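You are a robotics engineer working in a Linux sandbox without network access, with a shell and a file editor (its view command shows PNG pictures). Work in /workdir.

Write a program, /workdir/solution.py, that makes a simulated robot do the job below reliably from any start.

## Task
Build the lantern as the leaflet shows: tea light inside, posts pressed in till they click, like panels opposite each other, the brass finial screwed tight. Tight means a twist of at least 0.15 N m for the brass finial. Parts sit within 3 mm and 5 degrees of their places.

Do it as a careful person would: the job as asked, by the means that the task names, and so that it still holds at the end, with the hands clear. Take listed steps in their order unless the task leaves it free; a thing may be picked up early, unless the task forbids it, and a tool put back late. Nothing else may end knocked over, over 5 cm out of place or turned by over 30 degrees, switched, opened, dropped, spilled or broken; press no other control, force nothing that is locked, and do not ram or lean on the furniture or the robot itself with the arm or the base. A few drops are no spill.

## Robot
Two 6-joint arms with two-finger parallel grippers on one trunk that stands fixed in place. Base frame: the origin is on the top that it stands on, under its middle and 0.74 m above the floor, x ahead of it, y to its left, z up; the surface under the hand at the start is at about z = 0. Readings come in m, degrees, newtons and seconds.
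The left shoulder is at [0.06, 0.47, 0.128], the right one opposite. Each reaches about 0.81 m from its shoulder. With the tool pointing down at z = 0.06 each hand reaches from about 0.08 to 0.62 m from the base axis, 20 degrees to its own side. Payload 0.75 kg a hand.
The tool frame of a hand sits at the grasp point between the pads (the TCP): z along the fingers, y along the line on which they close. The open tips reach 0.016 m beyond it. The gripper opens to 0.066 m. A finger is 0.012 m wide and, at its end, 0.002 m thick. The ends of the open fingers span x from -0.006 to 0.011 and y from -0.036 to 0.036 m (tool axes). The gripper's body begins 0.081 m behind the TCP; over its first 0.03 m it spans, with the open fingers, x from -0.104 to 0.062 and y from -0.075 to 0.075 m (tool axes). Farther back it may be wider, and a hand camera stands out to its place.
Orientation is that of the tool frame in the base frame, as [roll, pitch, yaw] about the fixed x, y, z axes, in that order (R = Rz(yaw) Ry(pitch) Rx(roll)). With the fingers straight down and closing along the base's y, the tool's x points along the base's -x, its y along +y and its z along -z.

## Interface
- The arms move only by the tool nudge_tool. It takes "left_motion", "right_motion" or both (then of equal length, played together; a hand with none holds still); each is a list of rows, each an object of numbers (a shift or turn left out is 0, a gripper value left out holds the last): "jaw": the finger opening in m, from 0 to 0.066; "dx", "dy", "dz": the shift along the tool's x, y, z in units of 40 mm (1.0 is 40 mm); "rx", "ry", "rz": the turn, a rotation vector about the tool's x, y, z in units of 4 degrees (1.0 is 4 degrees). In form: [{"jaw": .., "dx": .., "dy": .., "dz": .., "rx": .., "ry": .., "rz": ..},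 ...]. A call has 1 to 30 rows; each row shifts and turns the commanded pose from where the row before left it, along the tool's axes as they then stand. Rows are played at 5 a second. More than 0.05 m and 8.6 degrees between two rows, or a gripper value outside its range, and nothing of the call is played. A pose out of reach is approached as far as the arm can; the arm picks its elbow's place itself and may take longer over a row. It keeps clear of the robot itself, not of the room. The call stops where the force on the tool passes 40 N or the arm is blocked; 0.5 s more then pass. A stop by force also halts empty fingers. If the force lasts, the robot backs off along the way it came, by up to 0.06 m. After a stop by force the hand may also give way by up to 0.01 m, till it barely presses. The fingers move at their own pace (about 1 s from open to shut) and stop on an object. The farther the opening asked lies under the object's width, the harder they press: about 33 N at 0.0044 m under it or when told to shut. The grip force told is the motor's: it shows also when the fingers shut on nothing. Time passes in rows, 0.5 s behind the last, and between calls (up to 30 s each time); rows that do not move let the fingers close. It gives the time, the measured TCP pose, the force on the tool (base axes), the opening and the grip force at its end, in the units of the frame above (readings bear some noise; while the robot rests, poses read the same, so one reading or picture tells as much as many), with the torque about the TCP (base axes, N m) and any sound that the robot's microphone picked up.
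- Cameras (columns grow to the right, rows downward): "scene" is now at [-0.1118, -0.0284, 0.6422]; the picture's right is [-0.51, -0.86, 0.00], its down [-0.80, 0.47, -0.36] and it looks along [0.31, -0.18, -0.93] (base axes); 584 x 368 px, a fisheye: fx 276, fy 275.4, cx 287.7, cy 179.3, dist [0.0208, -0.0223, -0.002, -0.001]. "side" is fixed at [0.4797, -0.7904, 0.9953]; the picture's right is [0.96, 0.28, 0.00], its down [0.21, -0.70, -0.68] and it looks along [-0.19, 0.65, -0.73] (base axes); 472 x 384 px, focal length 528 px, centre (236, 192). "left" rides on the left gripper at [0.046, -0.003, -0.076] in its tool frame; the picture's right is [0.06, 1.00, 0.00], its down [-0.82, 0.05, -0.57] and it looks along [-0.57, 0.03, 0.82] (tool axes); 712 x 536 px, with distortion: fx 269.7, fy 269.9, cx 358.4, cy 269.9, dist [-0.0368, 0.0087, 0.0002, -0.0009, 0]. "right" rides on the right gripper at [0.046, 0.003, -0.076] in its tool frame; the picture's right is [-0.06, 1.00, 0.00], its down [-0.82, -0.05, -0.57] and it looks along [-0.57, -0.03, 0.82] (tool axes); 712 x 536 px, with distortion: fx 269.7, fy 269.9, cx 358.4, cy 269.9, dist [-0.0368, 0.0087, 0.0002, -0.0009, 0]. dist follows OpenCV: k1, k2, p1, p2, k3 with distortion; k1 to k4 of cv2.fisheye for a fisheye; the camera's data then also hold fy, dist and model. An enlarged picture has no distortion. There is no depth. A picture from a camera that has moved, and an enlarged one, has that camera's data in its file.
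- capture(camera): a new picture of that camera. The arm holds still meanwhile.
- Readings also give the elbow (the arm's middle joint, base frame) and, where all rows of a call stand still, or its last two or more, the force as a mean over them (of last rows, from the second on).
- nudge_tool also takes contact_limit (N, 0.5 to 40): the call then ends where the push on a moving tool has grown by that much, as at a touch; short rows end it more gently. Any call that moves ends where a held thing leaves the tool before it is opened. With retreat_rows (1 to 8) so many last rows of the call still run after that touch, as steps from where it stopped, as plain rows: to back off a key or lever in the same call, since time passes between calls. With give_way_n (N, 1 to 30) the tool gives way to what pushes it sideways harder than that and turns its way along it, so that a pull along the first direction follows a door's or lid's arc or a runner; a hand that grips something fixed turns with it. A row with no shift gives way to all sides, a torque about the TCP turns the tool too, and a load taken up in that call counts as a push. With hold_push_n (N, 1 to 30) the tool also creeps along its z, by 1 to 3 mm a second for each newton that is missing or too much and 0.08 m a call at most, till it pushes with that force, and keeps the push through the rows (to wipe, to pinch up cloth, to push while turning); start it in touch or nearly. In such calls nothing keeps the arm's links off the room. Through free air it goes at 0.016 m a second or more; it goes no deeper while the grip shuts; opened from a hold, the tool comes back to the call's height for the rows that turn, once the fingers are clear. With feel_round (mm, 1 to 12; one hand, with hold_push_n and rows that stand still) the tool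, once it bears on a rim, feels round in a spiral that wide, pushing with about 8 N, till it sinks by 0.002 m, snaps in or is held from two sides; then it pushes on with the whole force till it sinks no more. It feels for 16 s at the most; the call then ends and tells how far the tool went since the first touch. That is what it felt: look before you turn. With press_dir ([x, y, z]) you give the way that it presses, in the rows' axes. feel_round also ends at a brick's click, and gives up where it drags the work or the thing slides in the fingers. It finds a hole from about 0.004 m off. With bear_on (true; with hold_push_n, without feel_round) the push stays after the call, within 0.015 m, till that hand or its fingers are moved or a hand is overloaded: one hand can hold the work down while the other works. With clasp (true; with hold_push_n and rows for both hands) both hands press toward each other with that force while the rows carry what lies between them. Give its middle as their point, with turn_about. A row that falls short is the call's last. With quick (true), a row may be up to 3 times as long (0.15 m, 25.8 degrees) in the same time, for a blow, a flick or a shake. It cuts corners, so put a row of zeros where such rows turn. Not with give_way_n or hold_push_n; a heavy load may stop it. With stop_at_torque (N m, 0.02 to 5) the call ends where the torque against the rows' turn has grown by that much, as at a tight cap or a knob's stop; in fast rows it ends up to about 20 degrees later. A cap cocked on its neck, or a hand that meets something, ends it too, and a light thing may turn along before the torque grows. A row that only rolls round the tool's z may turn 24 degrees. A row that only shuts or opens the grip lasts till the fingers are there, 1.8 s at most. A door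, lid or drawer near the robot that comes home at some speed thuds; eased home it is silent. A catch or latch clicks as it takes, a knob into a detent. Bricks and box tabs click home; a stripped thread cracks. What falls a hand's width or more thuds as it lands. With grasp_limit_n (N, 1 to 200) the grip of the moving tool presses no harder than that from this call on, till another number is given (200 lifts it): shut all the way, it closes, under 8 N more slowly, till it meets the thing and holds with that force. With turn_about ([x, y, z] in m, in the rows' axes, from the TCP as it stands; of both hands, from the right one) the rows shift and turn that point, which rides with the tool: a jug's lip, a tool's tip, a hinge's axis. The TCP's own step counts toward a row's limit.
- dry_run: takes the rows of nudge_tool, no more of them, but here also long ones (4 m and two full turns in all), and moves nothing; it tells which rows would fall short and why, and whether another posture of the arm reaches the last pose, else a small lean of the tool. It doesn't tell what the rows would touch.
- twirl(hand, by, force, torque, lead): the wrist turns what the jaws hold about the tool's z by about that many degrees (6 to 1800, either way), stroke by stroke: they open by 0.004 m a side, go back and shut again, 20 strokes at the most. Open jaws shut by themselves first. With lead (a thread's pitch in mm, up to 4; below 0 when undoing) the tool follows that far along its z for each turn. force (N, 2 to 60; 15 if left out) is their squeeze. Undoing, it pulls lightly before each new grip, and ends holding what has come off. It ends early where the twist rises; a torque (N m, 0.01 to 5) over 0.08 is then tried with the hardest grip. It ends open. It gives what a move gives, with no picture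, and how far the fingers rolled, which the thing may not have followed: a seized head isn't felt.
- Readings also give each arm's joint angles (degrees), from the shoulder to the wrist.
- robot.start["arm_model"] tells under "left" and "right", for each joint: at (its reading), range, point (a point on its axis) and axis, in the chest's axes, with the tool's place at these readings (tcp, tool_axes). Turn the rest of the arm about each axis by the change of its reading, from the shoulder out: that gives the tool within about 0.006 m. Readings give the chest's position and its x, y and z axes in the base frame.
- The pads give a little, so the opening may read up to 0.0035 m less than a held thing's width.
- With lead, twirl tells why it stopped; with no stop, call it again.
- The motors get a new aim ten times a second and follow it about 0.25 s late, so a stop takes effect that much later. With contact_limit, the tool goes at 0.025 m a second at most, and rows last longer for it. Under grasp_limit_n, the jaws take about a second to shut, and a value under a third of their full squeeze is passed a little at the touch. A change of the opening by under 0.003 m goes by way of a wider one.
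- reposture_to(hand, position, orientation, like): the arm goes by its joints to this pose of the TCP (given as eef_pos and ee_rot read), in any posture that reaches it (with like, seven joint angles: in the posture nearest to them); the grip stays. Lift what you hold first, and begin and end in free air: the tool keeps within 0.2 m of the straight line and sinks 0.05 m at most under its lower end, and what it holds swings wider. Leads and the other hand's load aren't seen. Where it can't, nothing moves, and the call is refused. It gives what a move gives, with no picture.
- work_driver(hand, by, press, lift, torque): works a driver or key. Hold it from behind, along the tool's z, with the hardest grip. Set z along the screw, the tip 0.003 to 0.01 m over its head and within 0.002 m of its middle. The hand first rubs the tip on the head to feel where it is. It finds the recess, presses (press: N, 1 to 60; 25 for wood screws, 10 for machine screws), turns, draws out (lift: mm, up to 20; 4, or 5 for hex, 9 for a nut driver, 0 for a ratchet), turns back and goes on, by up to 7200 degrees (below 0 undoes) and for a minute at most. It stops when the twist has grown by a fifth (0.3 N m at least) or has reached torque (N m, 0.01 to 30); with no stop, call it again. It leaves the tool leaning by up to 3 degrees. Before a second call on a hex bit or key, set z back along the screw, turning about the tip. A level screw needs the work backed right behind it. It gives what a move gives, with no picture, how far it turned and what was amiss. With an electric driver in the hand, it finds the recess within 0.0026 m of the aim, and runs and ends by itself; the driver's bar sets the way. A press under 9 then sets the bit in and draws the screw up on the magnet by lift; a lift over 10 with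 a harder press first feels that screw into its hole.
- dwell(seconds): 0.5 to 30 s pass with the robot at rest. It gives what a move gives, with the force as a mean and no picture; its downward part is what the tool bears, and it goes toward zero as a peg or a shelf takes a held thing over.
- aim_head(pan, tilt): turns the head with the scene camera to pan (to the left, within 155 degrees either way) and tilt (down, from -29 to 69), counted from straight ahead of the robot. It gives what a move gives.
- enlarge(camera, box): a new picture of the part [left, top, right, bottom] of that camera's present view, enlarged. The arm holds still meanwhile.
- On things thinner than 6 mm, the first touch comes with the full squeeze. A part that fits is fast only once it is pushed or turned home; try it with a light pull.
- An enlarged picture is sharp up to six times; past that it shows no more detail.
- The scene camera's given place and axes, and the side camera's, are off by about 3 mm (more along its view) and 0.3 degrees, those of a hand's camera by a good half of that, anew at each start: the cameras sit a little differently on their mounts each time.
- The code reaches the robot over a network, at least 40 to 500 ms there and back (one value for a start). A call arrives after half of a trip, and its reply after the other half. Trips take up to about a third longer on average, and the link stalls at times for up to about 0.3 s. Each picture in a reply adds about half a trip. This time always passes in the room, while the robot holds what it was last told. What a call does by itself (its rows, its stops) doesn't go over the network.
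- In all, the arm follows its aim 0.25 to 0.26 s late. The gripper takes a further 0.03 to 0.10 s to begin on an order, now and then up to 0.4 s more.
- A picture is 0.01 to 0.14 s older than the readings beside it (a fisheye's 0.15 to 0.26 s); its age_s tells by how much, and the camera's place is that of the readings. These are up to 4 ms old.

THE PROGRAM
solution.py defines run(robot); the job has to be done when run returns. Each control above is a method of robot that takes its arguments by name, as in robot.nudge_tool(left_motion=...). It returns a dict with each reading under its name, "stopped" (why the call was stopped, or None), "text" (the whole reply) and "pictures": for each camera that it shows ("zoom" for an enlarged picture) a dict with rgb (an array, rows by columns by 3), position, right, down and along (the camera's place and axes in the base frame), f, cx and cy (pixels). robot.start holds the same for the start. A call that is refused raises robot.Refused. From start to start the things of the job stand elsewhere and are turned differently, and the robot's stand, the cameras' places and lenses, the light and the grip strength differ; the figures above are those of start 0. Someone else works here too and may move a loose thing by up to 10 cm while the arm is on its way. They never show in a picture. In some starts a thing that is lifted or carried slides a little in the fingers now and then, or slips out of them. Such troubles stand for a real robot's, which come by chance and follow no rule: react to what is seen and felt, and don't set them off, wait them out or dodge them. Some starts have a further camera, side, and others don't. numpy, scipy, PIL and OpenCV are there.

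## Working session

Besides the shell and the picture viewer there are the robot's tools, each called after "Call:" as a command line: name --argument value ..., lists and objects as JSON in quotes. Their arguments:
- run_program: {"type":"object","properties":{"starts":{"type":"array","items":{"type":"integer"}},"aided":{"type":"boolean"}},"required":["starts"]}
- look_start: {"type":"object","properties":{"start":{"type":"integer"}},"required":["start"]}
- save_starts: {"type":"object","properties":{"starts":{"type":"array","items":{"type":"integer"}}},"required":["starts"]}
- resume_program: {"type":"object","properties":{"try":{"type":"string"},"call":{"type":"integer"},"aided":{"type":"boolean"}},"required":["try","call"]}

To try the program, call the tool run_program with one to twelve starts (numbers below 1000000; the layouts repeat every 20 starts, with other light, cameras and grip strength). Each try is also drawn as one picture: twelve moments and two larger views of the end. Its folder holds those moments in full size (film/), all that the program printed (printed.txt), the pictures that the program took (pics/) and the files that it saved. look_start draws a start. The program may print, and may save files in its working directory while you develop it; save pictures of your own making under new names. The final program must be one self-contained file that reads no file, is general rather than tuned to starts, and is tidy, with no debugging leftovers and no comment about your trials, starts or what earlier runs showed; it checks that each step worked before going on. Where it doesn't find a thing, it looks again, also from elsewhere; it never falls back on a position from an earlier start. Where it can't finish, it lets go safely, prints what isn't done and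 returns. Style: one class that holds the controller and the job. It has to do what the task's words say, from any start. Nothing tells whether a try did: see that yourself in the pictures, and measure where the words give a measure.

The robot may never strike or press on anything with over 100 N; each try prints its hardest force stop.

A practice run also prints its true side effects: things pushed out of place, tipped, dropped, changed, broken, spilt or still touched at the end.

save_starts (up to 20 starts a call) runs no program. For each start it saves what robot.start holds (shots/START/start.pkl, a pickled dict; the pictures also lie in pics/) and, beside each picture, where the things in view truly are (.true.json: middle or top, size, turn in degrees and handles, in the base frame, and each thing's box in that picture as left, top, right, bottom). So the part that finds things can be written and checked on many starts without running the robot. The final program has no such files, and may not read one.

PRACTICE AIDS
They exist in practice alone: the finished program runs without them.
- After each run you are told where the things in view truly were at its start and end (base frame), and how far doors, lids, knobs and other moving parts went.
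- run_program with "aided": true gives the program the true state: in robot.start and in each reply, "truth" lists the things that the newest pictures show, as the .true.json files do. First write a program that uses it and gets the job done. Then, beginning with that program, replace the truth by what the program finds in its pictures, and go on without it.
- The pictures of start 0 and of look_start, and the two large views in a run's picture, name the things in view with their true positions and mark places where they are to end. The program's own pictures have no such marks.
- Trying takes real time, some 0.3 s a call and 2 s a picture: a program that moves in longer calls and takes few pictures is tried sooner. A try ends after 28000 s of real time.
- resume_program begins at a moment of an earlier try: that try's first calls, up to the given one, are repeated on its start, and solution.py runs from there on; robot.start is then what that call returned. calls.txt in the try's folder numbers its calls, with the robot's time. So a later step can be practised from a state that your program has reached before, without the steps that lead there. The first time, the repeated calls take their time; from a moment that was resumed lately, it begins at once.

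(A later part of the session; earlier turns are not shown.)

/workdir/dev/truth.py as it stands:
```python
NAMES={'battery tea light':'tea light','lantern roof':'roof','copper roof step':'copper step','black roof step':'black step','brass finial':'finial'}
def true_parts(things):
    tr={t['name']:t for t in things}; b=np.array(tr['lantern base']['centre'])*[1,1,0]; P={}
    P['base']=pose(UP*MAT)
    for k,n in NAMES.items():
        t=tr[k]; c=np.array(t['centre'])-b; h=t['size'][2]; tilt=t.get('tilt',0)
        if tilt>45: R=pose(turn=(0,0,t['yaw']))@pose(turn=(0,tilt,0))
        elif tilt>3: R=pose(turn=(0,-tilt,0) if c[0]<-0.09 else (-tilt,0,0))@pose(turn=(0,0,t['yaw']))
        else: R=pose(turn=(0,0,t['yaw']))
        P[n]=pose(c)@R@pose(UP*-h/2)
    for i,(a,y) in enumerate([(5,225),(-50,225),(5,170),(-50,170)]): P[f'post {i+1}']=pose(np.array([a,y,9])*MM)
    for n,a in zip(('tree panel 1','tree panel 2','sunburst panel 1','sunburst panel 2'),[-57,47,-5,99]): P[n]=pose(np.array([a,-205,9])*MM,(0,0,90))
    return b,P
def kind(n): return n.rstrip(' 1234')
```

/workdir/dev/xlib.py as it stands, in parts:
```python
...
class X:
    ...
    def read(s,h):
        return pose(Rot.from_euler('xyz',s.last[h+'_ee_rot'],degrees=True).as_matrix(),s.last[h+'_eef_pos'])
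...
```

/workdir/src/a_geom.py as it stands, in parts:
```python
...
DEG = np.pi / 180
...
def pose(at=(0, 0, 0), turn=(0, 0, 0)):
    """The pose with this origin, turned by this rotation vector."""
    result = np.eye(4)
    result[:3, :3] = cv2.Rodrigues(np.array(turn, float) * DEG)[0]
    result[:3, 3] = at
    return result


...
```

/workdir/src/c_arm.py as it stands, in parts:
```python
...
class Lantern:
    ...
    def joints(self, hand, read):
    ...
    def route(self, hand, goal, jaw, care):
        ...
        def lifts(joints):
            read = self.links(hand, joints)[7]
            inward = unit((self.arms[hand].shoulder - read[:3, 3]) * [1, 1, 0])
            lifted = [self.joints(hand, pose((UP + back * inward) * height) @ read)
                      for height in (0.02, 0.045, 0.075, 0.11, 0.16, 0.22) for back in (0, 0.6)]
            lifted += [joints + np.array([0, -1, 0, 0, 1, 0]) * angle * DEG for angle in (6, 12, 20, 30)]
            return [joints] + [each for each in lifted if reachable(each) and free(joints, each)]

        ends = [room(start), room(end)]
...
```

```bash
cd /workdir; cat src/f_job.py
```

```text
    # ------------------------------------------------------------------------ taking and setting down

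    def holding(self, hand):
        width = self.parts[self.arms[hand].held].shape.width
        return max(width - 0.004, 0.0006) < self.readings[hand + "_width"] < width + 0.004

    def take(self, plan):
        hand, name = plan.hand, plan.name
        part, arm, self.plan_in_hand = self.parts[name], self.arms[hand], plan
        self.note('PLAN', name, hand, mm(part.pose @ plan.grip), round(plan.strain, 1))
        self.make_room(hand)
        self.travel(hand, part.pose @ plan.grip @ pose(UP * -BACK), self.opening_for(name))
        self.confirm(name, hand)
        plan.start, tool = part.pose, part.pose @ plan.grip
        if lean_of(part.pose) < 4:
            tool = pose(carry(tool, PAD), (0, 0, yaw_of(part.pose))) @ pose(-carry(plan.grip, PAD)) @ plan.grip
        self.glide(hand, tool @ pose(UP * -0.012))
        self.approach(hand, tool, tool[:3, 2] * -0.008, slack=1.5 * MM)
        self.set_jaw(hand, 0)
        arm.held, part.hold = name, pose(carry(inverse(self.tool(hand)), tool[:3, 3]) * [1, 0, 1]) @ inverse(plan.grip)
        self.note('gripped', gmm(tool, self.tool(hand)), self.readings[hand + "_width"])
        if not self.holding(hand):
            raise Mishap(f"the fingers missed the {name}")
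        self.glide(hand, raised(self.tool(hand), part.shape.lift), 0.006)

    def confirm(self, name, hand):
        """Measures a part again from close by, and finds it anew if it is gone."""
        part = self.parts[name]
        middle = carry(part.pose, part.shape.corners.mean(0))
        views = [self.look(hand, middle, 420)]
        spread = doubt((1, 1, 0.3), (1, 1, 1.5)) if part.shape.lift > 0.03 else doubt((3, 3, 0.5), (1, 1, 5))
        seen = self.measure(name, part.pose, spread, views)
        if not seen.there:
            views.append(self.look("scene", middle, 110))
            seen = self.measure(name, part.pose, spread, views)
        shift, part.pose = gap(part.pose, seen.pose), seen.pose
        if not seen.there:
            self.find(name)
        if not seen.there or np.linalg.norm(shift[:3]) > 0.005 or np.linalg.norm(shift[3:5]) > 6 * DEG:
            self.plan_in_hand = None
            raise Mishap(f"the {name} has moved")

    def move_base(self, frame):
        """Notes where the base is, with all that is fitted to it."""
        for part in self.parts.values():
            if part.seat is not None:
                part.pose = frame @ part.seat

    def measure_hold(self, hand, views):
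        """Measures how the held part sits in the fingers, in which it may have slid."""
        name, tool = self.arms[hand].held, self.tool(hand)
        part = self.parts[name]
        guess = tool @ part.hold
        pivot = carry(tool, PAD) - guess[:3, 3]
        seen = self.measure(name, guess, doubt((2, 1, 2), (1.5, 3, 1.5), tool, pivot), views)
        if seen.match < 0.3:
            wider = [self.measure(name, guess, doubt((size, 1, size), (1.5, 1.6 * size, 2), tool, pivot), views) for size in (4, 8)]
            seen = max([seen] + wider, key=lambda each: each.match + 0.015 * (each is seen))
        part.pose, part.hold = seen.pose, inverse(tool) @ seen.pose

    def measure_lantern(self, views):
        """Measures where the seats are: by the base, or by the roof once that is on."""
        name = "base" if self.parts["roof"].seat is None else "roof"
        part = self.parts[name]
        for size in (1.5, 4):
            seen = self.measure(name, part.pose, doubt((size, size, 0.3 if name == "roof" else 0.1), (0.07, 0.07, size)), views)
            if seen.there:
                self.move_base(seen.pose @ inverse(part.seat))
                return True
        return False

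    def inspect(self, hand):
        """Measures the held part and its seat in the same pictures."""
        if not self.holding(hand):
            raise Mishap(f"the {self.arms[hand].held} has slipped")
        foot = (self.tool(hand) @ self.parts[self.arms[hand].held].hold)[:3, 3]
        views = [self.look(hand, foot, 440), self.look("scene", foot * [0.5, 0.5, 1] + UP * 0.02, 110)]
        self.measure_hold(hand, views)
        self.measure_lantern(views)

    def seat(self):
        """Where the part whose turn it is belongs."""
        return self.parts["base"].pose @ self.steps[0][1]

    def height(self, hand, goal):
        return (self.tool(hand) @ self.parts[self.arms[hand].held].hold - goal)[2, 3]

    def lower(self, hand, goal, start, end, pace):
        """Takes the held part straight from one height over a pose to another, and tells how far it stays above that."""
        grip = inverse(self.parts[self.arms[hand].held].hold)
        heights = np.linspace(start, end, int(abs(end - start) / pace) + 2)
        self.follow(hand, [self.posture_for(hand, raised(goal, height) @ grip) for height in heights], gain=0)
        return self.height(hand, goal) - end

    def let_go(self, hand):
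        name = self.arms[hand].held
        self.parts[name].pose = self.tool(hand) @ self.parts[name].hold
        self.bear_down(hand)
        self.set_jaw(hand, self.opening_for(name))
        self.draw_back(hand)

    def draw_back(self, hand):
        self.arms[hand].held = None
        tool, skin, solids = self.tool(hand), self.hand_skin(self.readings[hand + "_width"]), self.obstacles(hand)
        back = AWAY
        for farther in (0.035, 0.05):
            end = tool @ pose(UP * -farther)
            joints = self.posture_for(hand, end)
            if not reachable(joints) or self.clearance(hand, joints, end, skin, solids) < 0.001:
                break
            back = farther
        self.glide(hand, tool @ pose(UP * -back), 0.008)

    def set_down(self, plan):
        """Puts the held part on a free place, and finds how it has come to rest."""
        hand, goal, part = plan.hand, plan.goal, self.parts[plan.name]
        self.travel(hand, raised(goal, part.shape.lift) @ inverse(part.hold))
        self.measure_hold(hand, [self.look(hand, goal[:3, 3], 440), self.look("scene", goal[:3, 3], 110)])
        self.approach(hand, raised(goal, part.shape.lift - 0.01) @ inverse(part.hold), UP * 0.006, part.hold[:3, 3])
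        self.lower(hand, goal, part.shape.lift - 0.012, -0.001, 0.003)
        self.let_go(hand)
        self.plan_in_hand = None
        views = [self.look(hand, goal[:3, 3], 480), self.look("scene", goal[:3, 3], 110)]
        seen = self.measure(plan.name, goal, doubt((2, 2, 1), (1, 1, 3)), views)
        if seen.there and lean_of(goal) < 4:
            part.pose = seen.pose
        else:
            self.find(plan.name, views)

    def shift(self, name):
        """Sets out to move a part to where it is easier to go on, if there is such a place."""
        plan = self.plan_detour(name, self.parts[name].pose, self.fixtures() + self.part_solids([name]))
        if plan:
            plan.detour = True
            self.take(plan)
        return plan is not None

    # ------------------------------------------------------------------------ fitting

    def tap_in(self, hand, turn):
        """Takes the held part down past each rim, from a little higher again and again till it finds the way."""
        part = self.parts[self.arms[hand].held]
        self.travel(hand, raised(self.seat() @ turn, part.shape.rims[0] + HOVER) @ inverse(part.hold))
        self.inspect(hand)
        for rim in part.shape.rims:
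            for attempt in range(12):
                if attempt % 3 == 2:
                    self.lower(hand, self.seat() @ turn, rim, rim + 0.005, 0.004)
                    self.inspect(hand)
                stray = min(attempt // 2, 5) * 0.25 * MM * np.array([np.cos(2.4 * attempt), np.sin(2.4 * attempt), 0])
                aim = pose(stray) @ self.seat() @ turn
                self.approach(hand, raised(aim, rim) @ inverse(part.hold), UP * 0.006, part.hold[:3, 3], 0.3, 1.0 * MM)
                aimed = gmm(self.seat() @ turn, self.tool(hand) @ part.hold)
                short = self.lower(hand, aim, rim + 0.0005, rim - 0.004, 0.0016)
                self.note('TRY', part.kind, rim, aimed, gmm(self.seat() @ turn, self.tool(hand) @ part.hold), self.readings[hand + "_wrist_force"], 'IN' if short < 0.002 else 'blocked')
                if short < 0.002:
                    break
            else:
                raise Mishap(f"the {part.kind} doesn't go in")
        if part.kind != "finial":
            self.lower(hand, self.seat() @ turn, rim - 0.004, -0.001, 0.004)
            self.note('down', gmm(self.seat() @ turn, self.tool(hand) @ part.hold), self.readings[hand + "_wrist_force"])

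    def leanings(self, hand, tool_for, leans):
        """The diagonals toward which the held part can lean over its seat, each with its lean, the best first."""
        name = self.arms[hand].held
        skin, solids = self.hand_skin(self.readings[hand + "_width"]), self.fixtures() + self.part_solids([name])
        options = [(self.strain(hand, tool_for(way, lean), 0.004, 0.022, skin, solids) - lean, way, lean)
                   for way in np.c_[CORNERS, np.zeros(4)] for lean in leans]
        return [option[1:] for option in sorted(options, key=lambda option: option[0]) if option[0] < np.inf]

    def tip_on(self, hand, turn):
        """Leans the held step so far that the stud, bearing on the top of its hole, brings the hole's bottom
        right over the square stem; then takes it down and levels it."""
        step = self.parts[self.arms[hand].held]
        stud, stem = np.array(step.shape.rims) / MM

        def tool_for(way, lean, offset=0, height=stud):
            foot = np.r_[way[:2] * offset, height] * MM
            return self.seat() @ pose(foot, np.cross(UP, way) * lean) @ turn @ inverse(step.hold)

        def move(way, *stations):
            self.follow(hand, [self.posture_for(hand, tool_for(way, *station)) for station in stations], gain=0)
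            foot = (inverse(self.seat()) @ self.tool(hand) @ step.hold)[:3, 3] / MM
            self.note('  move', np.round(np.hstack(stations[-1]), 1), '->', np.round(way[:2] * foot[:2], 1), round(foot[2], 1), self.readings[hand + "_wrist_force"])
            return way[:2] * foot[:2], foot[2]

        for way, lean in self.leanings(hand, tool_for, (6.5, 5))[:4]:
            self.travel(hand, tool_for(way, lean, 0, stud + 10))
            self.inspect(hand)
            for stray in np.array([(-0.3, -0.3), (0.7, -0.9), (-0.9, 0.7), (-1.2, -1.2)]):
                self.approach(hand, tool_for(way, lean, stray, stud + 0.5), UP * 0.006, step.hold[:3, 3], 0.3, 1.0 * MM)
                offset, height = move(way, *[(lean, stray, stud - depth) for depth in (0, 1.5, 3, 4.5)])
                if height < stud - 2.5:
                    break
            else:
                move(way, (lean, 0, stud + 4), (lean, 0, stud + 10))
                continue
            for push in (1.6, 2.6, 0.8, 3.4):
                move(way, *[(lean, push * share, stem + rise) for share, rise in ((0.3, 5), (0.7, 3.5), (1, 2.5), (1, 2))])
                offset, height = move(way, *[(lean, push, stem - depth) for depth in (0, 1.5, 3, 4.5, 5)])
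                if height < stem - 2.3:
                    offset = np.clip(offset - 0.4, -1.5, 1.5)
                    move(way, *[(lean * share, offset, stem - 6 + 2 * share) for share in (0.7, 0.4, 0.15, 0)])
                    move(way, *[(0, offset, height) for height in np.linspace(stem - 7, -1, int(stem / 3))])
                    return
            move(way, *[(lean, 0, height) for height in np.linspace(stem + 2, stud + 10, 7)])
        raise Mishap(f"the {step.kind} doesn't go on")

    def slip_in(self, hand, turn):
        """Leans the held post so that one corner of its foot dips into the socket, draws that corner into the
        socket's own, stands the post up and presses it till it clicks."""
        post, rim = self.parts[self.arms[hand].held], SHAPES["post"].rims[0]

        def tool_for(way, lean, inset=3, height=-3):
            corner = np.r_[way[:2] * (8.4 - inset), height] * MM + UP * rim
            return self.seat() @ pose(corner, np.cross(UP, way) * lean) @ pose(way * -0.008) @ turn @ inverse(post.hold)

        def move(way, *stations):
            self.follow(hand, [self.posture_for(hand, tool_for(way, *station)) for station in stations], gain=0)
            corner = (carry(inverse(self.seat()) @ self.tool(hand) @ post.hold @ inverse(turn), way * 0.008) - UP * rim) / MM
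            self.note('  move', np.round(np.hstack(stations[-1]), 1), '->', np.round(8.4 - way[:2] * corner[:2], 1), round(corner[2], 1), self.readings[hand + "_wrist_force"])
            return 8.4 - way[:2] * corner[:2], corner[2]

        def dive(way, lean, sink):
            """Where the corner is once it has gone down the socket's corner; None if it hasn't."""
            dip, aim = 13.8 * np.tan(lean * DEG), np.full(2, -1.5)
            self.approach(hand, tool_for(way, lean, 3, 1), UP * 0.006, post.hold[:3, 3], 0.2, 1.5 * MM)
            inset, height = move(way, *[(lean, 3, height) for height in np.linspace(0, -dip - 2, 4)])
            for _ in range(4):
                if -dip - 2.2 < height < -0.3 * dip:
                    inset, height = move(way, *[(lean, 3 + (aim - 3) * share, -dip - sink) for share in (0.3, 0.7, 1, 1)])
                if -dip - 2.2 < height < -0.3 * dip:
                    inset, height = move(way, *[(lean, aim, -dip - depth) for depth in (2, 3.5, 5, 6)])
                aim = aim - np.clip(inset + 1.2, 0.5, 2.5)
            if height <= -dip - 2.2:
                return np.clip(inset, -1, 1.5)
            move(way, (lean, 2, 0), (lean, 3, 4), (lean, 3, 9))
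            return None

        for way, lean in self.leanings(hand, tool_for, (8, 5.5, 3))[:3]:
            self.travel(hand, tool_for(way, lean, 3, 9))
            for sink in (0.5, 1.5):
                self.inspect(hand)
                inset = dive(way, lean, sink)
                if inset is not None:
                    clicks = self.clicks
                    move(way, *[(lean * share, inset - 0.6 * share, -8 + 3 * share) for share in (0.8, 0.6, 0.4, 0.2, 0.05, 0)])
                    move(way, (0, inset, -9.5), (0, inset, -10.5))
                    return self.press_post(hand, clicks)
        raise Mishap("a post doesn't go into its socket")

    def press_post(self, hand, clicks):
        for force in (4, 7, 10, 14, 18, 24):
            if self.clicks > clicks or self.height(hand, self.seat()) < -0.005:
                break
            self.bear_down(hand, (force - 1.5, force), 1, self.parts[self.arms[hand].held].hold[:3, 3])
            self.note('pressed', force, round(self.height(hand, self.seat()) / MM, 1), self.readings[hand + "_wrist_force"])

    def press_roof(self, spot, opening, most):
        """Presses straight down on a spot of the roof's plate with the fingertips, till all posts have clicked.

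        The force rises and falls in small steps, each from where the arm then is, so that it never bears sideways.
        """
        roof, skin, solids = self.parts["roof"], self.hand_skin(opening), self.fixtures() + self.part_solids()
        options = [(self.strain(hand, roof.pose @ grip, 0.01, 0.02, skin, solids) + tilt / 10, hand, grip)
                   for hand in HANDS for tilt in (0, 10, 25) for yaw in range(0, 360, 90)
                   for grip in [grasp(yaw, tilt, np.r_[spot, 18.1 + 0.1 * tilt] * MM)]]
        strain, hand, grip = min(options, key=lambda option: option[0])
        self.note('PRESS', spot, hand, mm(roof.pose @ grip), round(strain, 1), self.clicks)
        if strain == np.inf:
            return
        self.make_room(hand)
        self.travel(hand, raised(roof.pose @ grip, 0.018), opening)
        self.measure_lantern([self.look(hand, roof.pose[:3, 3], 560), self.look("scene", roof.pose[:3, 3], 110)])
        tool = roof.pose @ grip
        self.approach(hand, raised(tool, 0.002), UP * 0.006, slack=2 * MM)
        for _ in range(8):
            height = self.tool(hand)[2, 3]
            self.bear_down(hand, (2.5, 2.5), 1)
            self.note(' sink', gmm(tool, self.tool(hand)), self.readings[hand + "_wrist_force"], self.clicks)
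            if height - self.tool(hand)[2, 3] < 0.5 * MM and self.tool(hand)[2, 3] < tool[2, 3] - 1.5 * MM:
                break
        force = 3
        while self.clicks < len(CORNERS) and force < most and self.tool(hand)[2, 3] > tool[2, 3] - 0.014:
            force += 3
            self.bear_down(hand, (force - 1.5, force), 1)
            self.note(' press', force, gmm(tool, self.tool(hand)), self.readings[hand + "_wrist_force"], self.clicks)
        for force in np.arange(force - 1, -3, -3):
            self.bear_down(hand, (force + 1.5, force), -1)
            self.note(' ease', force, gmm(tool, self.tool(hand)), self.readings[hand + "_wrist_force"], self.clicks)
        self.bear_down(hand, (-3, -6, -10), -1)
        self.glide(hand, raised(tool, 0.018), 0.004)
        self.note(' lift', gmm(tool, self.tool(hand)), self.readings[hand + "_wrist_force"], self.clicks)

    def click_posts(self):
        """Presses on the roof till all posts that were knocked loose have clicked home again."""
        middle = [((0, 0), WIDEST, 33)] * 2
        for spot, opening, most in (middle + [((46 * x, 46 * y), 0, 12) for x, y in CORNERS]) * 3 + middle:
            if self.clicks < len(CORNERS):
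                self.press_roof(spot, opening, most)

    def regrip(self, hand, axis):
        """Lets go of the finial, winds the wrist back, and takes it again with the wrist's axis on the stud's."""
        arm = self.arms[hand]
        self.bear_down(hand)
        self.set_jaw(hand, 0.05)
        arm.held = None
        tool = moved(self.tool(hand), np.r_[0, 0, 0, np.cross(self.tool(hand)[:3, 2], axis)])
        tool[2, 3] = self.seat()[2, 3] + 0.030
        self.glide(hand, tool, 0.004)
        self.roll(hand, -STROKE - arm.planned[5] / DEG, 23)
        tool = self.tool_at(hand, arm.planned)
        self.measure_lantern([self.look(hand, self.seat()[:3, 3], 560)])
        tool[:3, 3] = carry(self.seat(), UP * 0.0225)
        self.approach(hand, tool, UP * 0.005, np.zeros(3), slack=1.0 * MM)
        self.bear_down(hand)
        self.set_jaw(hand, 0)
        arm.held = "finial"
        self.note('grip', gmm(tool, self.tool(hand)), self.readings[hand + "_width"])
        if not self.holding(hand):
            raise Mishap("the finial is not where it was")

    def tighten(self, hand):
        """Turns on by small steps and tells whether the wrist comes to lag as it does under the wanted twist."""
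        arm = self.arms[hand]
        self.bear_down(hand, (7, 10))
        for _ in range(25):
            lag = self.joints(hand, arm.aim)[5] - self.posture(hand)[5]
            twist = (lag - FRICTION[5]) * STIFFNESS[5]
            self.note('twist', round(twist, 2), round(self.posture(hand)[5] / DEG, 1), self.readings[hand + "_wrist_torque"], self.tr())
            if twist > TWIST:
                return True
            if arm.planned[5] > (STROKE + 14) * DEG:
                break
            self.roll(hand, np.clip((TWIST + 0.1 - twist) / STIFFNESS[5] / DEG, 0.5, 1.5), 1.5)
        return False

    def screw(self, plan):
        """Screws the finial down stroke by stroke, slowly once it may meet its seat, and tightens it."""
        hand, arm, tool = plan.hand, self.arms[plan.hand], plan.goal @ plan.grip
        if plan.turned is not None:
            self.make_room(hand)
            self.travel(hand, raised(tool, 0.015), 0.05)
        plan.turned = plan.turned or 0
        while plan.turned < 3600:
            self.regrip(hand, tool[:3, 2])
            while arm.planned[5] < (STROKE - 3) * DEG:
                self.bear_down(hand, (4,))
                pace, start = 8 if plan.turned < 1400 else 2.5, arm.planned[5] / DEG
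                stopped = self.roll(hand, min(STROKE - start, 29 * pace, 100), pace, stop_at_torque=0.2)
                plan.turned += max(arm.planned[5] / DEG - start, 10)
                self.note('turn', int(plan.turned), gmm(self.seat(), self.tool(hand))[:3], self.readings[hand + "_width"], self.readings[hand + "_wrist_force"], self.readings[hand + "_wrist_torque"], self.tr())
                plan.tight = stopped and self.tighten(hand)
                if plan.tight:
                    return
        raise Unfinished("the finial doesn't get tight")

    # ------------------------------------------------------------------------ the job

    def fetch(self):
        """Takes a part for the next step; if none can be had as things lie, moves it or a neighbour instead."""
        self.keep_track()
        names = [name for name, part in self.parts.items() if part.kind == self.steps[0][0] and part.seat is None]
        plan = None
        for name in names:
            plan = self.plan_fitting(name, self.parts[name].pose, plan.strain if plan else np.inf) or plan
        if plan:
            plan.turn = inverse(self.seat()) @ plan.goal
            self.take(plan)
            return
        others = [name for name in LOOSE if self.parts[name].seat is None and name not in names]
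        others.sort(key=lambda name: min(np.linalg.norm(self.parts[name].pose[:2, 3] - frame[:2, 3])
                                         for frame in (self.parts[names[0]].pose, self.seat())))
        self.setbacks["shifts"] += 1
        if self.setbacks["shifts"] > 8 or not any(self.shift(name) for name in names + others[:2]):
            raise Unfinished(f"the {self.steps[0][0]} can't be gripped")

    def spot_over_seat(self, name, hand):
        """Looks for a part in the next seat or caught above it, if need be from elsewhere too; None if it isn't there."""
        part = self.parts[name]
        part.pose, middle = self.seat(), carry(self.seat(), part.shape.corners.mean(0))
        views = [self.look(hand, middle, 520), self.look("scene", middle, 110)]
        for again in (False, True):
            views += self.peer(middle) if again else []
            self.measure_lantern(views)
            seen = max([self.measure(name, raised(self.seat(), height), doubt((1.5, 1.5, 2), (1.5, 1.5, 3)), views)
                        for height in (0, 0.005, part.shape.rims[-1])], key=lambda each: each.there + each.match)
            self.note('SEATED', name, gmm(self.seat(), seen.pose), seen.there)
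            if seen.there and (again or in_place(seen.pose, self.seat())):
                return seen.pose
        return None

    def settle(self, plan):
        """Looks what became of a part that has left the fingers; if it sits in its seat, that step is done."""
        name, (kind, seat) = plan.name, self.steps[0]
        part, base = self.parts[name], self.parts["base"]
        last, frame = part.pose, None if plan.detour else self.spot_over_seat(name, plan.hand)
        part.pose = last if frame is None else frame
        done = frame is not None and in_place(frame, self.seat()) and (kind != "finial" or plan.tight)
        if done or frame is None or plan.turned is None:
            self.plan_in_hand = None
        if frame is None:
            self.find(name)
        elif done:
            self.steps.pop(0)
            part.seat, part.pose = seat, base.pose @ seat
            if kind == "post":
                base.shape = joined(base.shape, self.parts.pop(name).shape, seat)
            self.check(str(len(self.steps)))
        return done

    def fit_next(self):
        if not self.steps:
            return
        if self.plan_in_hand is None:
            self.fetch()
        plan, kind = self.plan_in_hand, self.steps[0][0]
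        if plan.detour:
            self.set_down(plan)
            return
        if plan.turned is None:
            way = {"post": self.slip_in, "copper step": self.tip_on, "black step": self.tip_on}.get(kind, self.tap_in)
            way(plan.hand, plan.turn)
        if kind == "finial":
            self.screw(plan)
        self.let_go(plan.hand)
        if not self.settle(plan):
            raise Mishap(f"the {kind} doesn't sit in its place")

    def recover(self):
        """After a mishap: lifts the part that is still held, or looks for the one that has left the fingers."""
        plan = self.plan_in_hand
        if plan is None:
            return
        hand, part = plan.hand, self.parts[plan.name]
        self.setbacks[plan.option] += 1
        if self.arms[hand].held is None and plan.turned is None:
            self.plan_in_hand = None
        elif self.arms[hand].held and self.holding(hand) and plan.turned is None:
            over = np.linalg.norm((self.tool(hand) @ part.hold - self.seat())[:2, 3]) < 0.02
            self.glide(hand, raised(self.tool(hand), max(0.005, over * (part.shape.rims[0] + HOVER - self.height(hand, self.seat())))), 0.005)
            if self.setbacks[plan.option] >= 2:
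                plan.goal, plan.detour = plan.start, True
        else:
            if self.arms[hand].held:
                self.let_go(hand)
            self.settle(plan)

    def clear_the_way(self, name):
        """Moves a part that would be hard to get at beside the built lantern, while that is still easy."""
        frame = self.parts[name].pose
        if self.plan_in_hand is None and np.hypot(*frame[:2, 3]) < 0.2 and name != self.steps[0][0]:
            if not self.plan_fitting(name, frame, 2.8):
                self.shift(name)
        if self.plan_in_hand:
            self.set_down(self.plan_in_hand)

    def persist(self, action, *arguments):
        """Does something, and again after each mishap."""
        troubled = False
        while True:
            try:
                if troubled:
                    self.recover()
                return action(*arguments)
            except Mishap as mishap:
                self.note('MISHAP', mishap)
                troubled = True
                self.setbacks["mishaps"] += 1
                if self.setbacks["mishaps"] > 16:
                    raise Unfinished(str(mishap)) from mishap

    def build(self):
        try:
            self.survey()
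            for name in LOOSE:
                self.persist(self.clear_the_way, name)
            while self.steps:
                self.persist(self.fit_next)
            self.persist(self.click_posts)
            if self.clicks < len(CORNERS):
                print("Not done: a post is not clicked home.")
        except (Unfinished, Mishap, self.robot.Refused) as trouble:
            print(f"Stopped: {trouble}. Not done: {', '.join(kind for kind, _ in self.steps) or 'pressing the posts home'}.")
        self.finish()

    def finish(self):
        """Puts back what is still held and takes both hands clear."""
        plan = self.plan_in_hand
        for hand in HANDS:
            try:
                if self.arms[hand].held and self.holding(hand) and plan.turned is None:
                    plan.goal = plan.start
                    self.set_down(plan)
                elif self.arms[hand].held:
                    self.let_go(hand)
                self.park(hand)
            except (Unfinished, Mishap, self.robot.Refused) as trouble:
                print(f"The {hand} hand is not parked: {trouble}.")
```

```bash
cd /workdir; cat dev/devtail.py dev/main.py dev/build.sh dev/mock.py dev/n.sh dev/lg.py dev/r1.py
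```

```text
import pickle, time, os
class Dev(Lantern):
    log=[]; count=0; t0=time.time()
    def ask(self,control,**kw):
        try: r=super().ask(control,**kw)
        finally: Dev.count+=1
        Dev.log.append(dict(n=Dev.count,name=control,kw=kw,r={k:v for k,v in r.items() if k!='pictures'},aim={h:a.aim.copy() for h,a in self.arms.items()}))
        if r.get('stopped'): self.note('STOP',control,r['stopped'])
        if r.get('heard'): self.note('HEARD',r['heard'])
        return r
    def note(self,*a): print(f"[{Dev.count} {self.readings['clock']:.0f}s]",*a,file=open('notes.txt','a'))
    def check(self,tag):
        pickle.dump({k:v for k,v in self.__dict__.items() if k not in('robot','note')},open(f'ck_{tag}.pkl','wb')); self.note('checkpoint',tag)
    def restore(self,path):
        self.__dict__.update(pickle.load(open(path,'rb'))); self.readings.update(self.robot.start)
    def measure(self,name,guess,spread,views):
        r=super().measure(name,guess,spread,views)
        self.note('fit',name,mm(r.pose),'d',gmm(guess,r.pose),round(float(r.match),2),round(float(r.share),2),r.points,'' if r.there else '**')
        if not self.quiet: sheet([draw(v,[(self.parts[name].shape,r.pose)],crop=400) for v in views],len(views),f'fit_{Dev.count:03d}_{name.replace(" ","")}.png')
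        return r
    quiet=False
    def search(self,name,views):
        self.quiet=True; note=self.note; self.note=lambda *a: None
        try: r=super().search(name,views)
        finally: self.quiet=False; del self.note
        self.note('SEARCH',name,len(views),*((mm(r.pose),round(float(r.match),2),round(float(r.share),2),r.points,r.there) if r else ()))
        if r: sheet([draw(v,[(self.parts[name].shape,r.pose)],crop=300) for v in views[-4:]],4,f'search_{Dev.count:03d}_{name.replace(" ","")}.png')
        return r
    def keep_track(self):
        self.quiet=True
        try: super().keep_track()
        finally: self.quiet=False
    def tr(self,names=('brass finial','lantern roof','lantern base')):
        if 'truth' not in self.readings: return ''
        r=self.ask('capture',camera='scene'); T={t['name']:t for t in r['truth']}
        return [(np.round(np.array(T[n]['centre'])*1000).astype(int).tolist(),int(T[n].get('yaw'))) for n in names if n in T]
    def dump(self): pickle.dump(Dev.log,open('log.pkl','wb')); print('real',round(time.time()-Dev.t0))
def run(robot):
    x=Dev(robot)
    try: main(x)
    except Exception:
        import traceback; x.note('CRASH',traceback.format_exc()); print('CRASH')
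    finally: x.dump()
def resumed(robot,path):
    x=Dev.__new__(Dev); x.robot=robot; x.restore(path); return x
def main(x):
    x.build(); x.note('END',x.clicks,len(x.steps),dict(x.setbacks),x.tr())
#!/bin/sh
cd /workdir; cat src/*.py dev/dv.py dev/truth.py dev/devtail.py "$@" > solution.py; python3 -m py_compile solution.py
"""Kinematic smoke test: python3 dev/mock.py START [fault] (uses solution.py with perfect senses)"""
import sys,os,pickle,json,glob
exec(open('/workdir/solution.py').read())
s=int(sys.argv[1]); FAULT=float(sys.argv[2]) if len(sys.argv)>2 else 0; d=pickle.load(open(f'/workdir/shots/{s}/start.pkl','rb'))
TH=[t for f in glob.glob(f'/workdir/shots/{s}/pics/*.true.json') for t in json.load(open(f))['things']]
B,TRUE=true_parts(TH)
if lean_of(TRUE['finial'])>45: TRUE['finial']=resting(SHAPES['finial'],carry(TRUE['finial'],UP*0.018)+[0.0099,0,0],{7:184,16:171}[s],116)
for i,n in enumerate(('tree panel 1','sunburst panel 1','tree panel 2','sunburst panel 2')): TRUE[f'panel {i+1}']=TRUE.pop(n)
os.makedirs(f'/tmp/mock/{s}',exist_ok=True); os.chdir(f'/tmp/mock/{s}'); open('notes.txt','w')
FRICTION*=0; rng=np.random.default_rng(int(sys.argv[3]) if len(sys.argv)>3 else 0)
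class Rob:
    start=d
    class Refused(Exception): pass
    def __init__(s): s.r={k:v for k,v in d.items() if k!='pictures'}; s.T={}; s.held={}; s.spin=0
    def reply(s,stopped=None,**k): s.r['clock']+=1; return dict(s.r,stopped=stopped,text='',pictures={},**k)
    def nudge_tool(s,**kw):
        stopped=None; heard=''
        for h in HANDS:
            T=s.T.get(h,X.read_pose(h)); rows=kw.get(h+'_motion',[]); assert len(rows)<=30
            for row in rows:
                v=np.array([row.get(k,0) for k in('dx','dy','dz','rx','ry','rz')]); assert np.linalg.norm(v[:3])*0.04<0.05 and (np.linalg.norm(v[3:])*4<8.6 or (abs(v[5])*4<24 and not v[:5].any()))
                T=T@pose(v[:3]*0.04,v[3:]*4)
                if 'jaw' in row:
                    assert 0<=row['jaw']<=0.066; s.r[h+'_width']=row['jaw']
                    if h in s.held and row['jaw']>0:
                        n,_=s.held.pop(h); p=TRUE[n]
                        if n=='finial' and s.spin: TRUE[n]=X.seat()
                        elif 5<lean_of(p)<45: TRUE[n]=resting(SHAPES[n],p[:3,3],yaw_of(p),0)
                    if row['jaw']==0 and len(rows)==1:
                        n=min([n for n in TRUE if n in X.parts and X.parts[n].seat is None] or [None],key=lambda n:n and np.linalg.norm((TRUE[n]-X.stand@T)[:2,3]))
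                        if n: s.r[h+'_width']=X.parts[n].shape.width; s.held[h]=(n,inverse(X.stand@T)@TRUE[n])
                if h in s.held:
                    n,H=s.held[h]; TRUE[n]=X.stand@T@H
                if 'stop_at_torque' in kw:
                    s.spin+=v[5]*4
                    if s.spin>2100: stopped='torque'; break
            if h in s.held and len(rows)>8 and 'stop_at_torque' not in kw and rng.random()<FAULT and 'panel' not in s.held[h][0]:
                n,_=s.held.pop(h); s.r[h+'_width']=0; stopped='slipped'; f=X.parts[n].shape
                TRUE[n]=resting(f,X.free_spots(n,X.fixtures()+X.part_solids([n]))[rng.integers(3)],rng.random()*360,f.lies[0] if f.lies else 0)
            s.T[h]=T; s.r[h+'_eef_pos']=T[:3,3].tolist(); s.r[h+'_ee_rot']=Rotation.from_matrix(T[:3,:3]).as_euler('xyz',degrees=True).tolist()
        return s.reply(stopped)
    def capture(s,**kw): return s.reply()
class M(Dev):
    def find_board(x): x.stand=pose(-B)
    def look(x,camera,target,span):
        if camera!='scene': x.arms[camera].sightings.append(0)
        return SimpleNamespace(camera=camera,located=True)
    def measure(x,name,guess,spread,views):
        c=x.parts[name].shape.middle; ok=np.linalg.norm(carry(guess,c)-carry(TRUE[name],c))<0.012
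        g=guess.copy()
        if ok and name!='base': g[:3,3]=TRUE[name][:3,3]
        return SimpleNamespace(pose=g,match=0.4*ok,points=300,share=0.9*ok,there=ok)
    def search(x,name,views): return SimpleNamespace(pose=TRUE[name].copy(),match=0.4,points=300,share=0.9,there=True)
    def sort_panels(x,views): x.parts['panel 2'].kind=x.parts['panel 4'].kind='sunburst panel'
    def check(x,tag): pass
    def tighten(x,h): Dev.tighten(x,h); return True
    def press_roof(x,*a): Dev.press_roof(x,*a); x.clicks+=1
    def bear_down(x,h,forces=(0,),drive=0,point=PAD): Dev.bear_down(x,h,[0]*len(forces),drive,point)
X=M(Rob()); main(X); print(s,'calls',Dev.count,'left',len(X.steps),'real',round(time.time()-Dev.t0),dict(X.setbacks))
sed 's/  */ /g; s/\[ /[/g' runs/$1/notes.txt | sed "s/np.float64//g" | cut -c1-170
import sys,pickle
exec(''.join(open(f'/workdir/src/{n}.py').read() for n in('a_geom','b_vision','c_arm'))+'\n'+open('/workdir/dev/dv.py').read())
run,h,a,b=sys.argv[1],sys.argv[2],int(sys.argv[3]),int(sys.argv[4])
L=pickle.load(open(f'/workdir/runs/{run}/log.pkl','rb')); s=int(run.split('start')[1])%20
x=Lantern(SimpleNamespace(start=pickle.load(open(f'/workdir/shots/{s}/start.pkl','rb'))))
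for e in L[a-1:b]:
    if e['name'] in('enlarge','capture'): continue
    x.readings.update(e['r']); T=x.read_pose(h); rows=e['kw'].get(h+'_motion',[])
    print(e['n'],len(rows),{k:v for k,v in e['kw'].items() if 'motion' not in k and k!='press_dir'},'at',np.round(T[:3,3]*1e3,1),'aim-read',gmm(T,e['aim'][h]),'lag',np.round((x.joints(h,e['aim'][h])-x.posture(h))/DEG,2),'F',e['r'][h+'_wrist_force'],(e['r']['text'].split('head pan, tilt')[1].split('\n',1)[1:] or [''])[0][:150].replace('\n',' ') if len(sys.argv)>5 else '')
import sys
exec(open('/workdir/solution.py').read().split('def main')[0])
run,ck=sys.argv[1:3]; s=int(run.split('start')[1])%20
x=Lantern.__new__(Lantern); x.__dict__.update(pickle.load(open(f'runs/{run}/ck_{ck}.pkl','rb')))
x.note=lambda *a: print(*a)
```

```bash
cd /workdir; export OMP_NUM_THREADS=1; python3 - <<'E'
p='src/c_arm.py'; s=open(p).read()
s=s.replace("""            lifted += [joints + np.array([0, -1, 0, 0, 1, 0]) * angle * DEG for angle in (6, 12, 20, 30)]
""","""            lifted += [joints + np.array([0, -1, 0, 0, 1, 0]) * angle * DEG for angle in (6, 12, 20, 30)]
            lifted += [self.joints(hand, read @ pose((side, 0, -0.15 * abs(side)))) for side in (0.06, -0.06)]
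""")
open(p,'w').write(s)
E
sh dev/build.sh dev/main.py; (timeout 280 python3 dev/mock.py 7 & timeout 280 python3 dev/mock.py 16; wait)
```

```text
7 calls 486 left 0 real 53 {'shifts': 1}
16 calls 498 left 0 real 59 {'shifts': 1}
```

```bash
cd /workdir; grep -E "PLAN|MISHAP|PRESS|END|CRASH" /tmp/mock/16/notes.txt | cut -c1-200
```

```text
[11 11s] PLAN finial right [-128.1  -34.3   20.2  180.   -25.   171. ] 2.0
[25 25s] PLAN tea light left [  3.7 281.2  41.5 180.   15.   58. ] 0.2
[39 39s] PLAN post 1 left [  5.  228.6  92.9 180.   30.   90. ] 1.4
[60 60s] PLAN post 2 left [-50.  227.1  74.8 180.   20.   90. ] 0.2
[82 82s] PLAN post 4 left [-52.1 170.   74.8 180.   20.  180. ] 0.4
[103 103s] PLAN post 3 left [  5.  172.1  74.8 180.   20.   90. ] 0.3
[124 124s] PLAN panel 1 left [ -57.  -202.9   96.8  180.    20.    90. ] 1.4
[138 138s] PLAN panel 3 right [  47.  -205.6   84.1 -180.    10.   -90. ] 0.5
[153 153s] PLAN panel 2 right [  -5.  -207.1   96.8 -180.    20.   -90. ] 1.0
[167 167s] PLAN panel 4 right [  99.  -205.6   84.1 -180.    10.   -90. ] 0.6
[181 181s] PLAN roof left [ 120.6  221.9   38.   180.    15.  -177. ] 0.1
[195 195s] PLAN copper step right [ -43.4 -109.6   29.9 -180.    30.   -97. ] 2.1
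[211 211s] PLAN black step left [176.7 102.5  29.5 180.   15.  158. ] 0.3
[227 227s] PLAN finial right [-184.7 -228.2   18.5  180.   -42.    60. ] 3.9
[241 241s] PLAN finial left [140.9 -63.1  28.  180.    0.  150. ] 0.5
[387 387s] PRESS (0, 0) left [ -0.   -1.  163.1 180.    0.   90. ] 1.2 0
[422 422s] PRESS (0, 0) left [ -0.   -1.  163.1 180.    0.   90. ] 1.2 1
[456 456s] PRESS (46, -46) left [ 46.  -47.  163.1 180.    0.   90. ] 0.9 2
[476 476s] PRESS (-46, -46) right [ -46.   -45.   163.1 -180.     0.   -90. ] 0.9 3
[498 498s] END 4 0 {'shifts': 1} 
```

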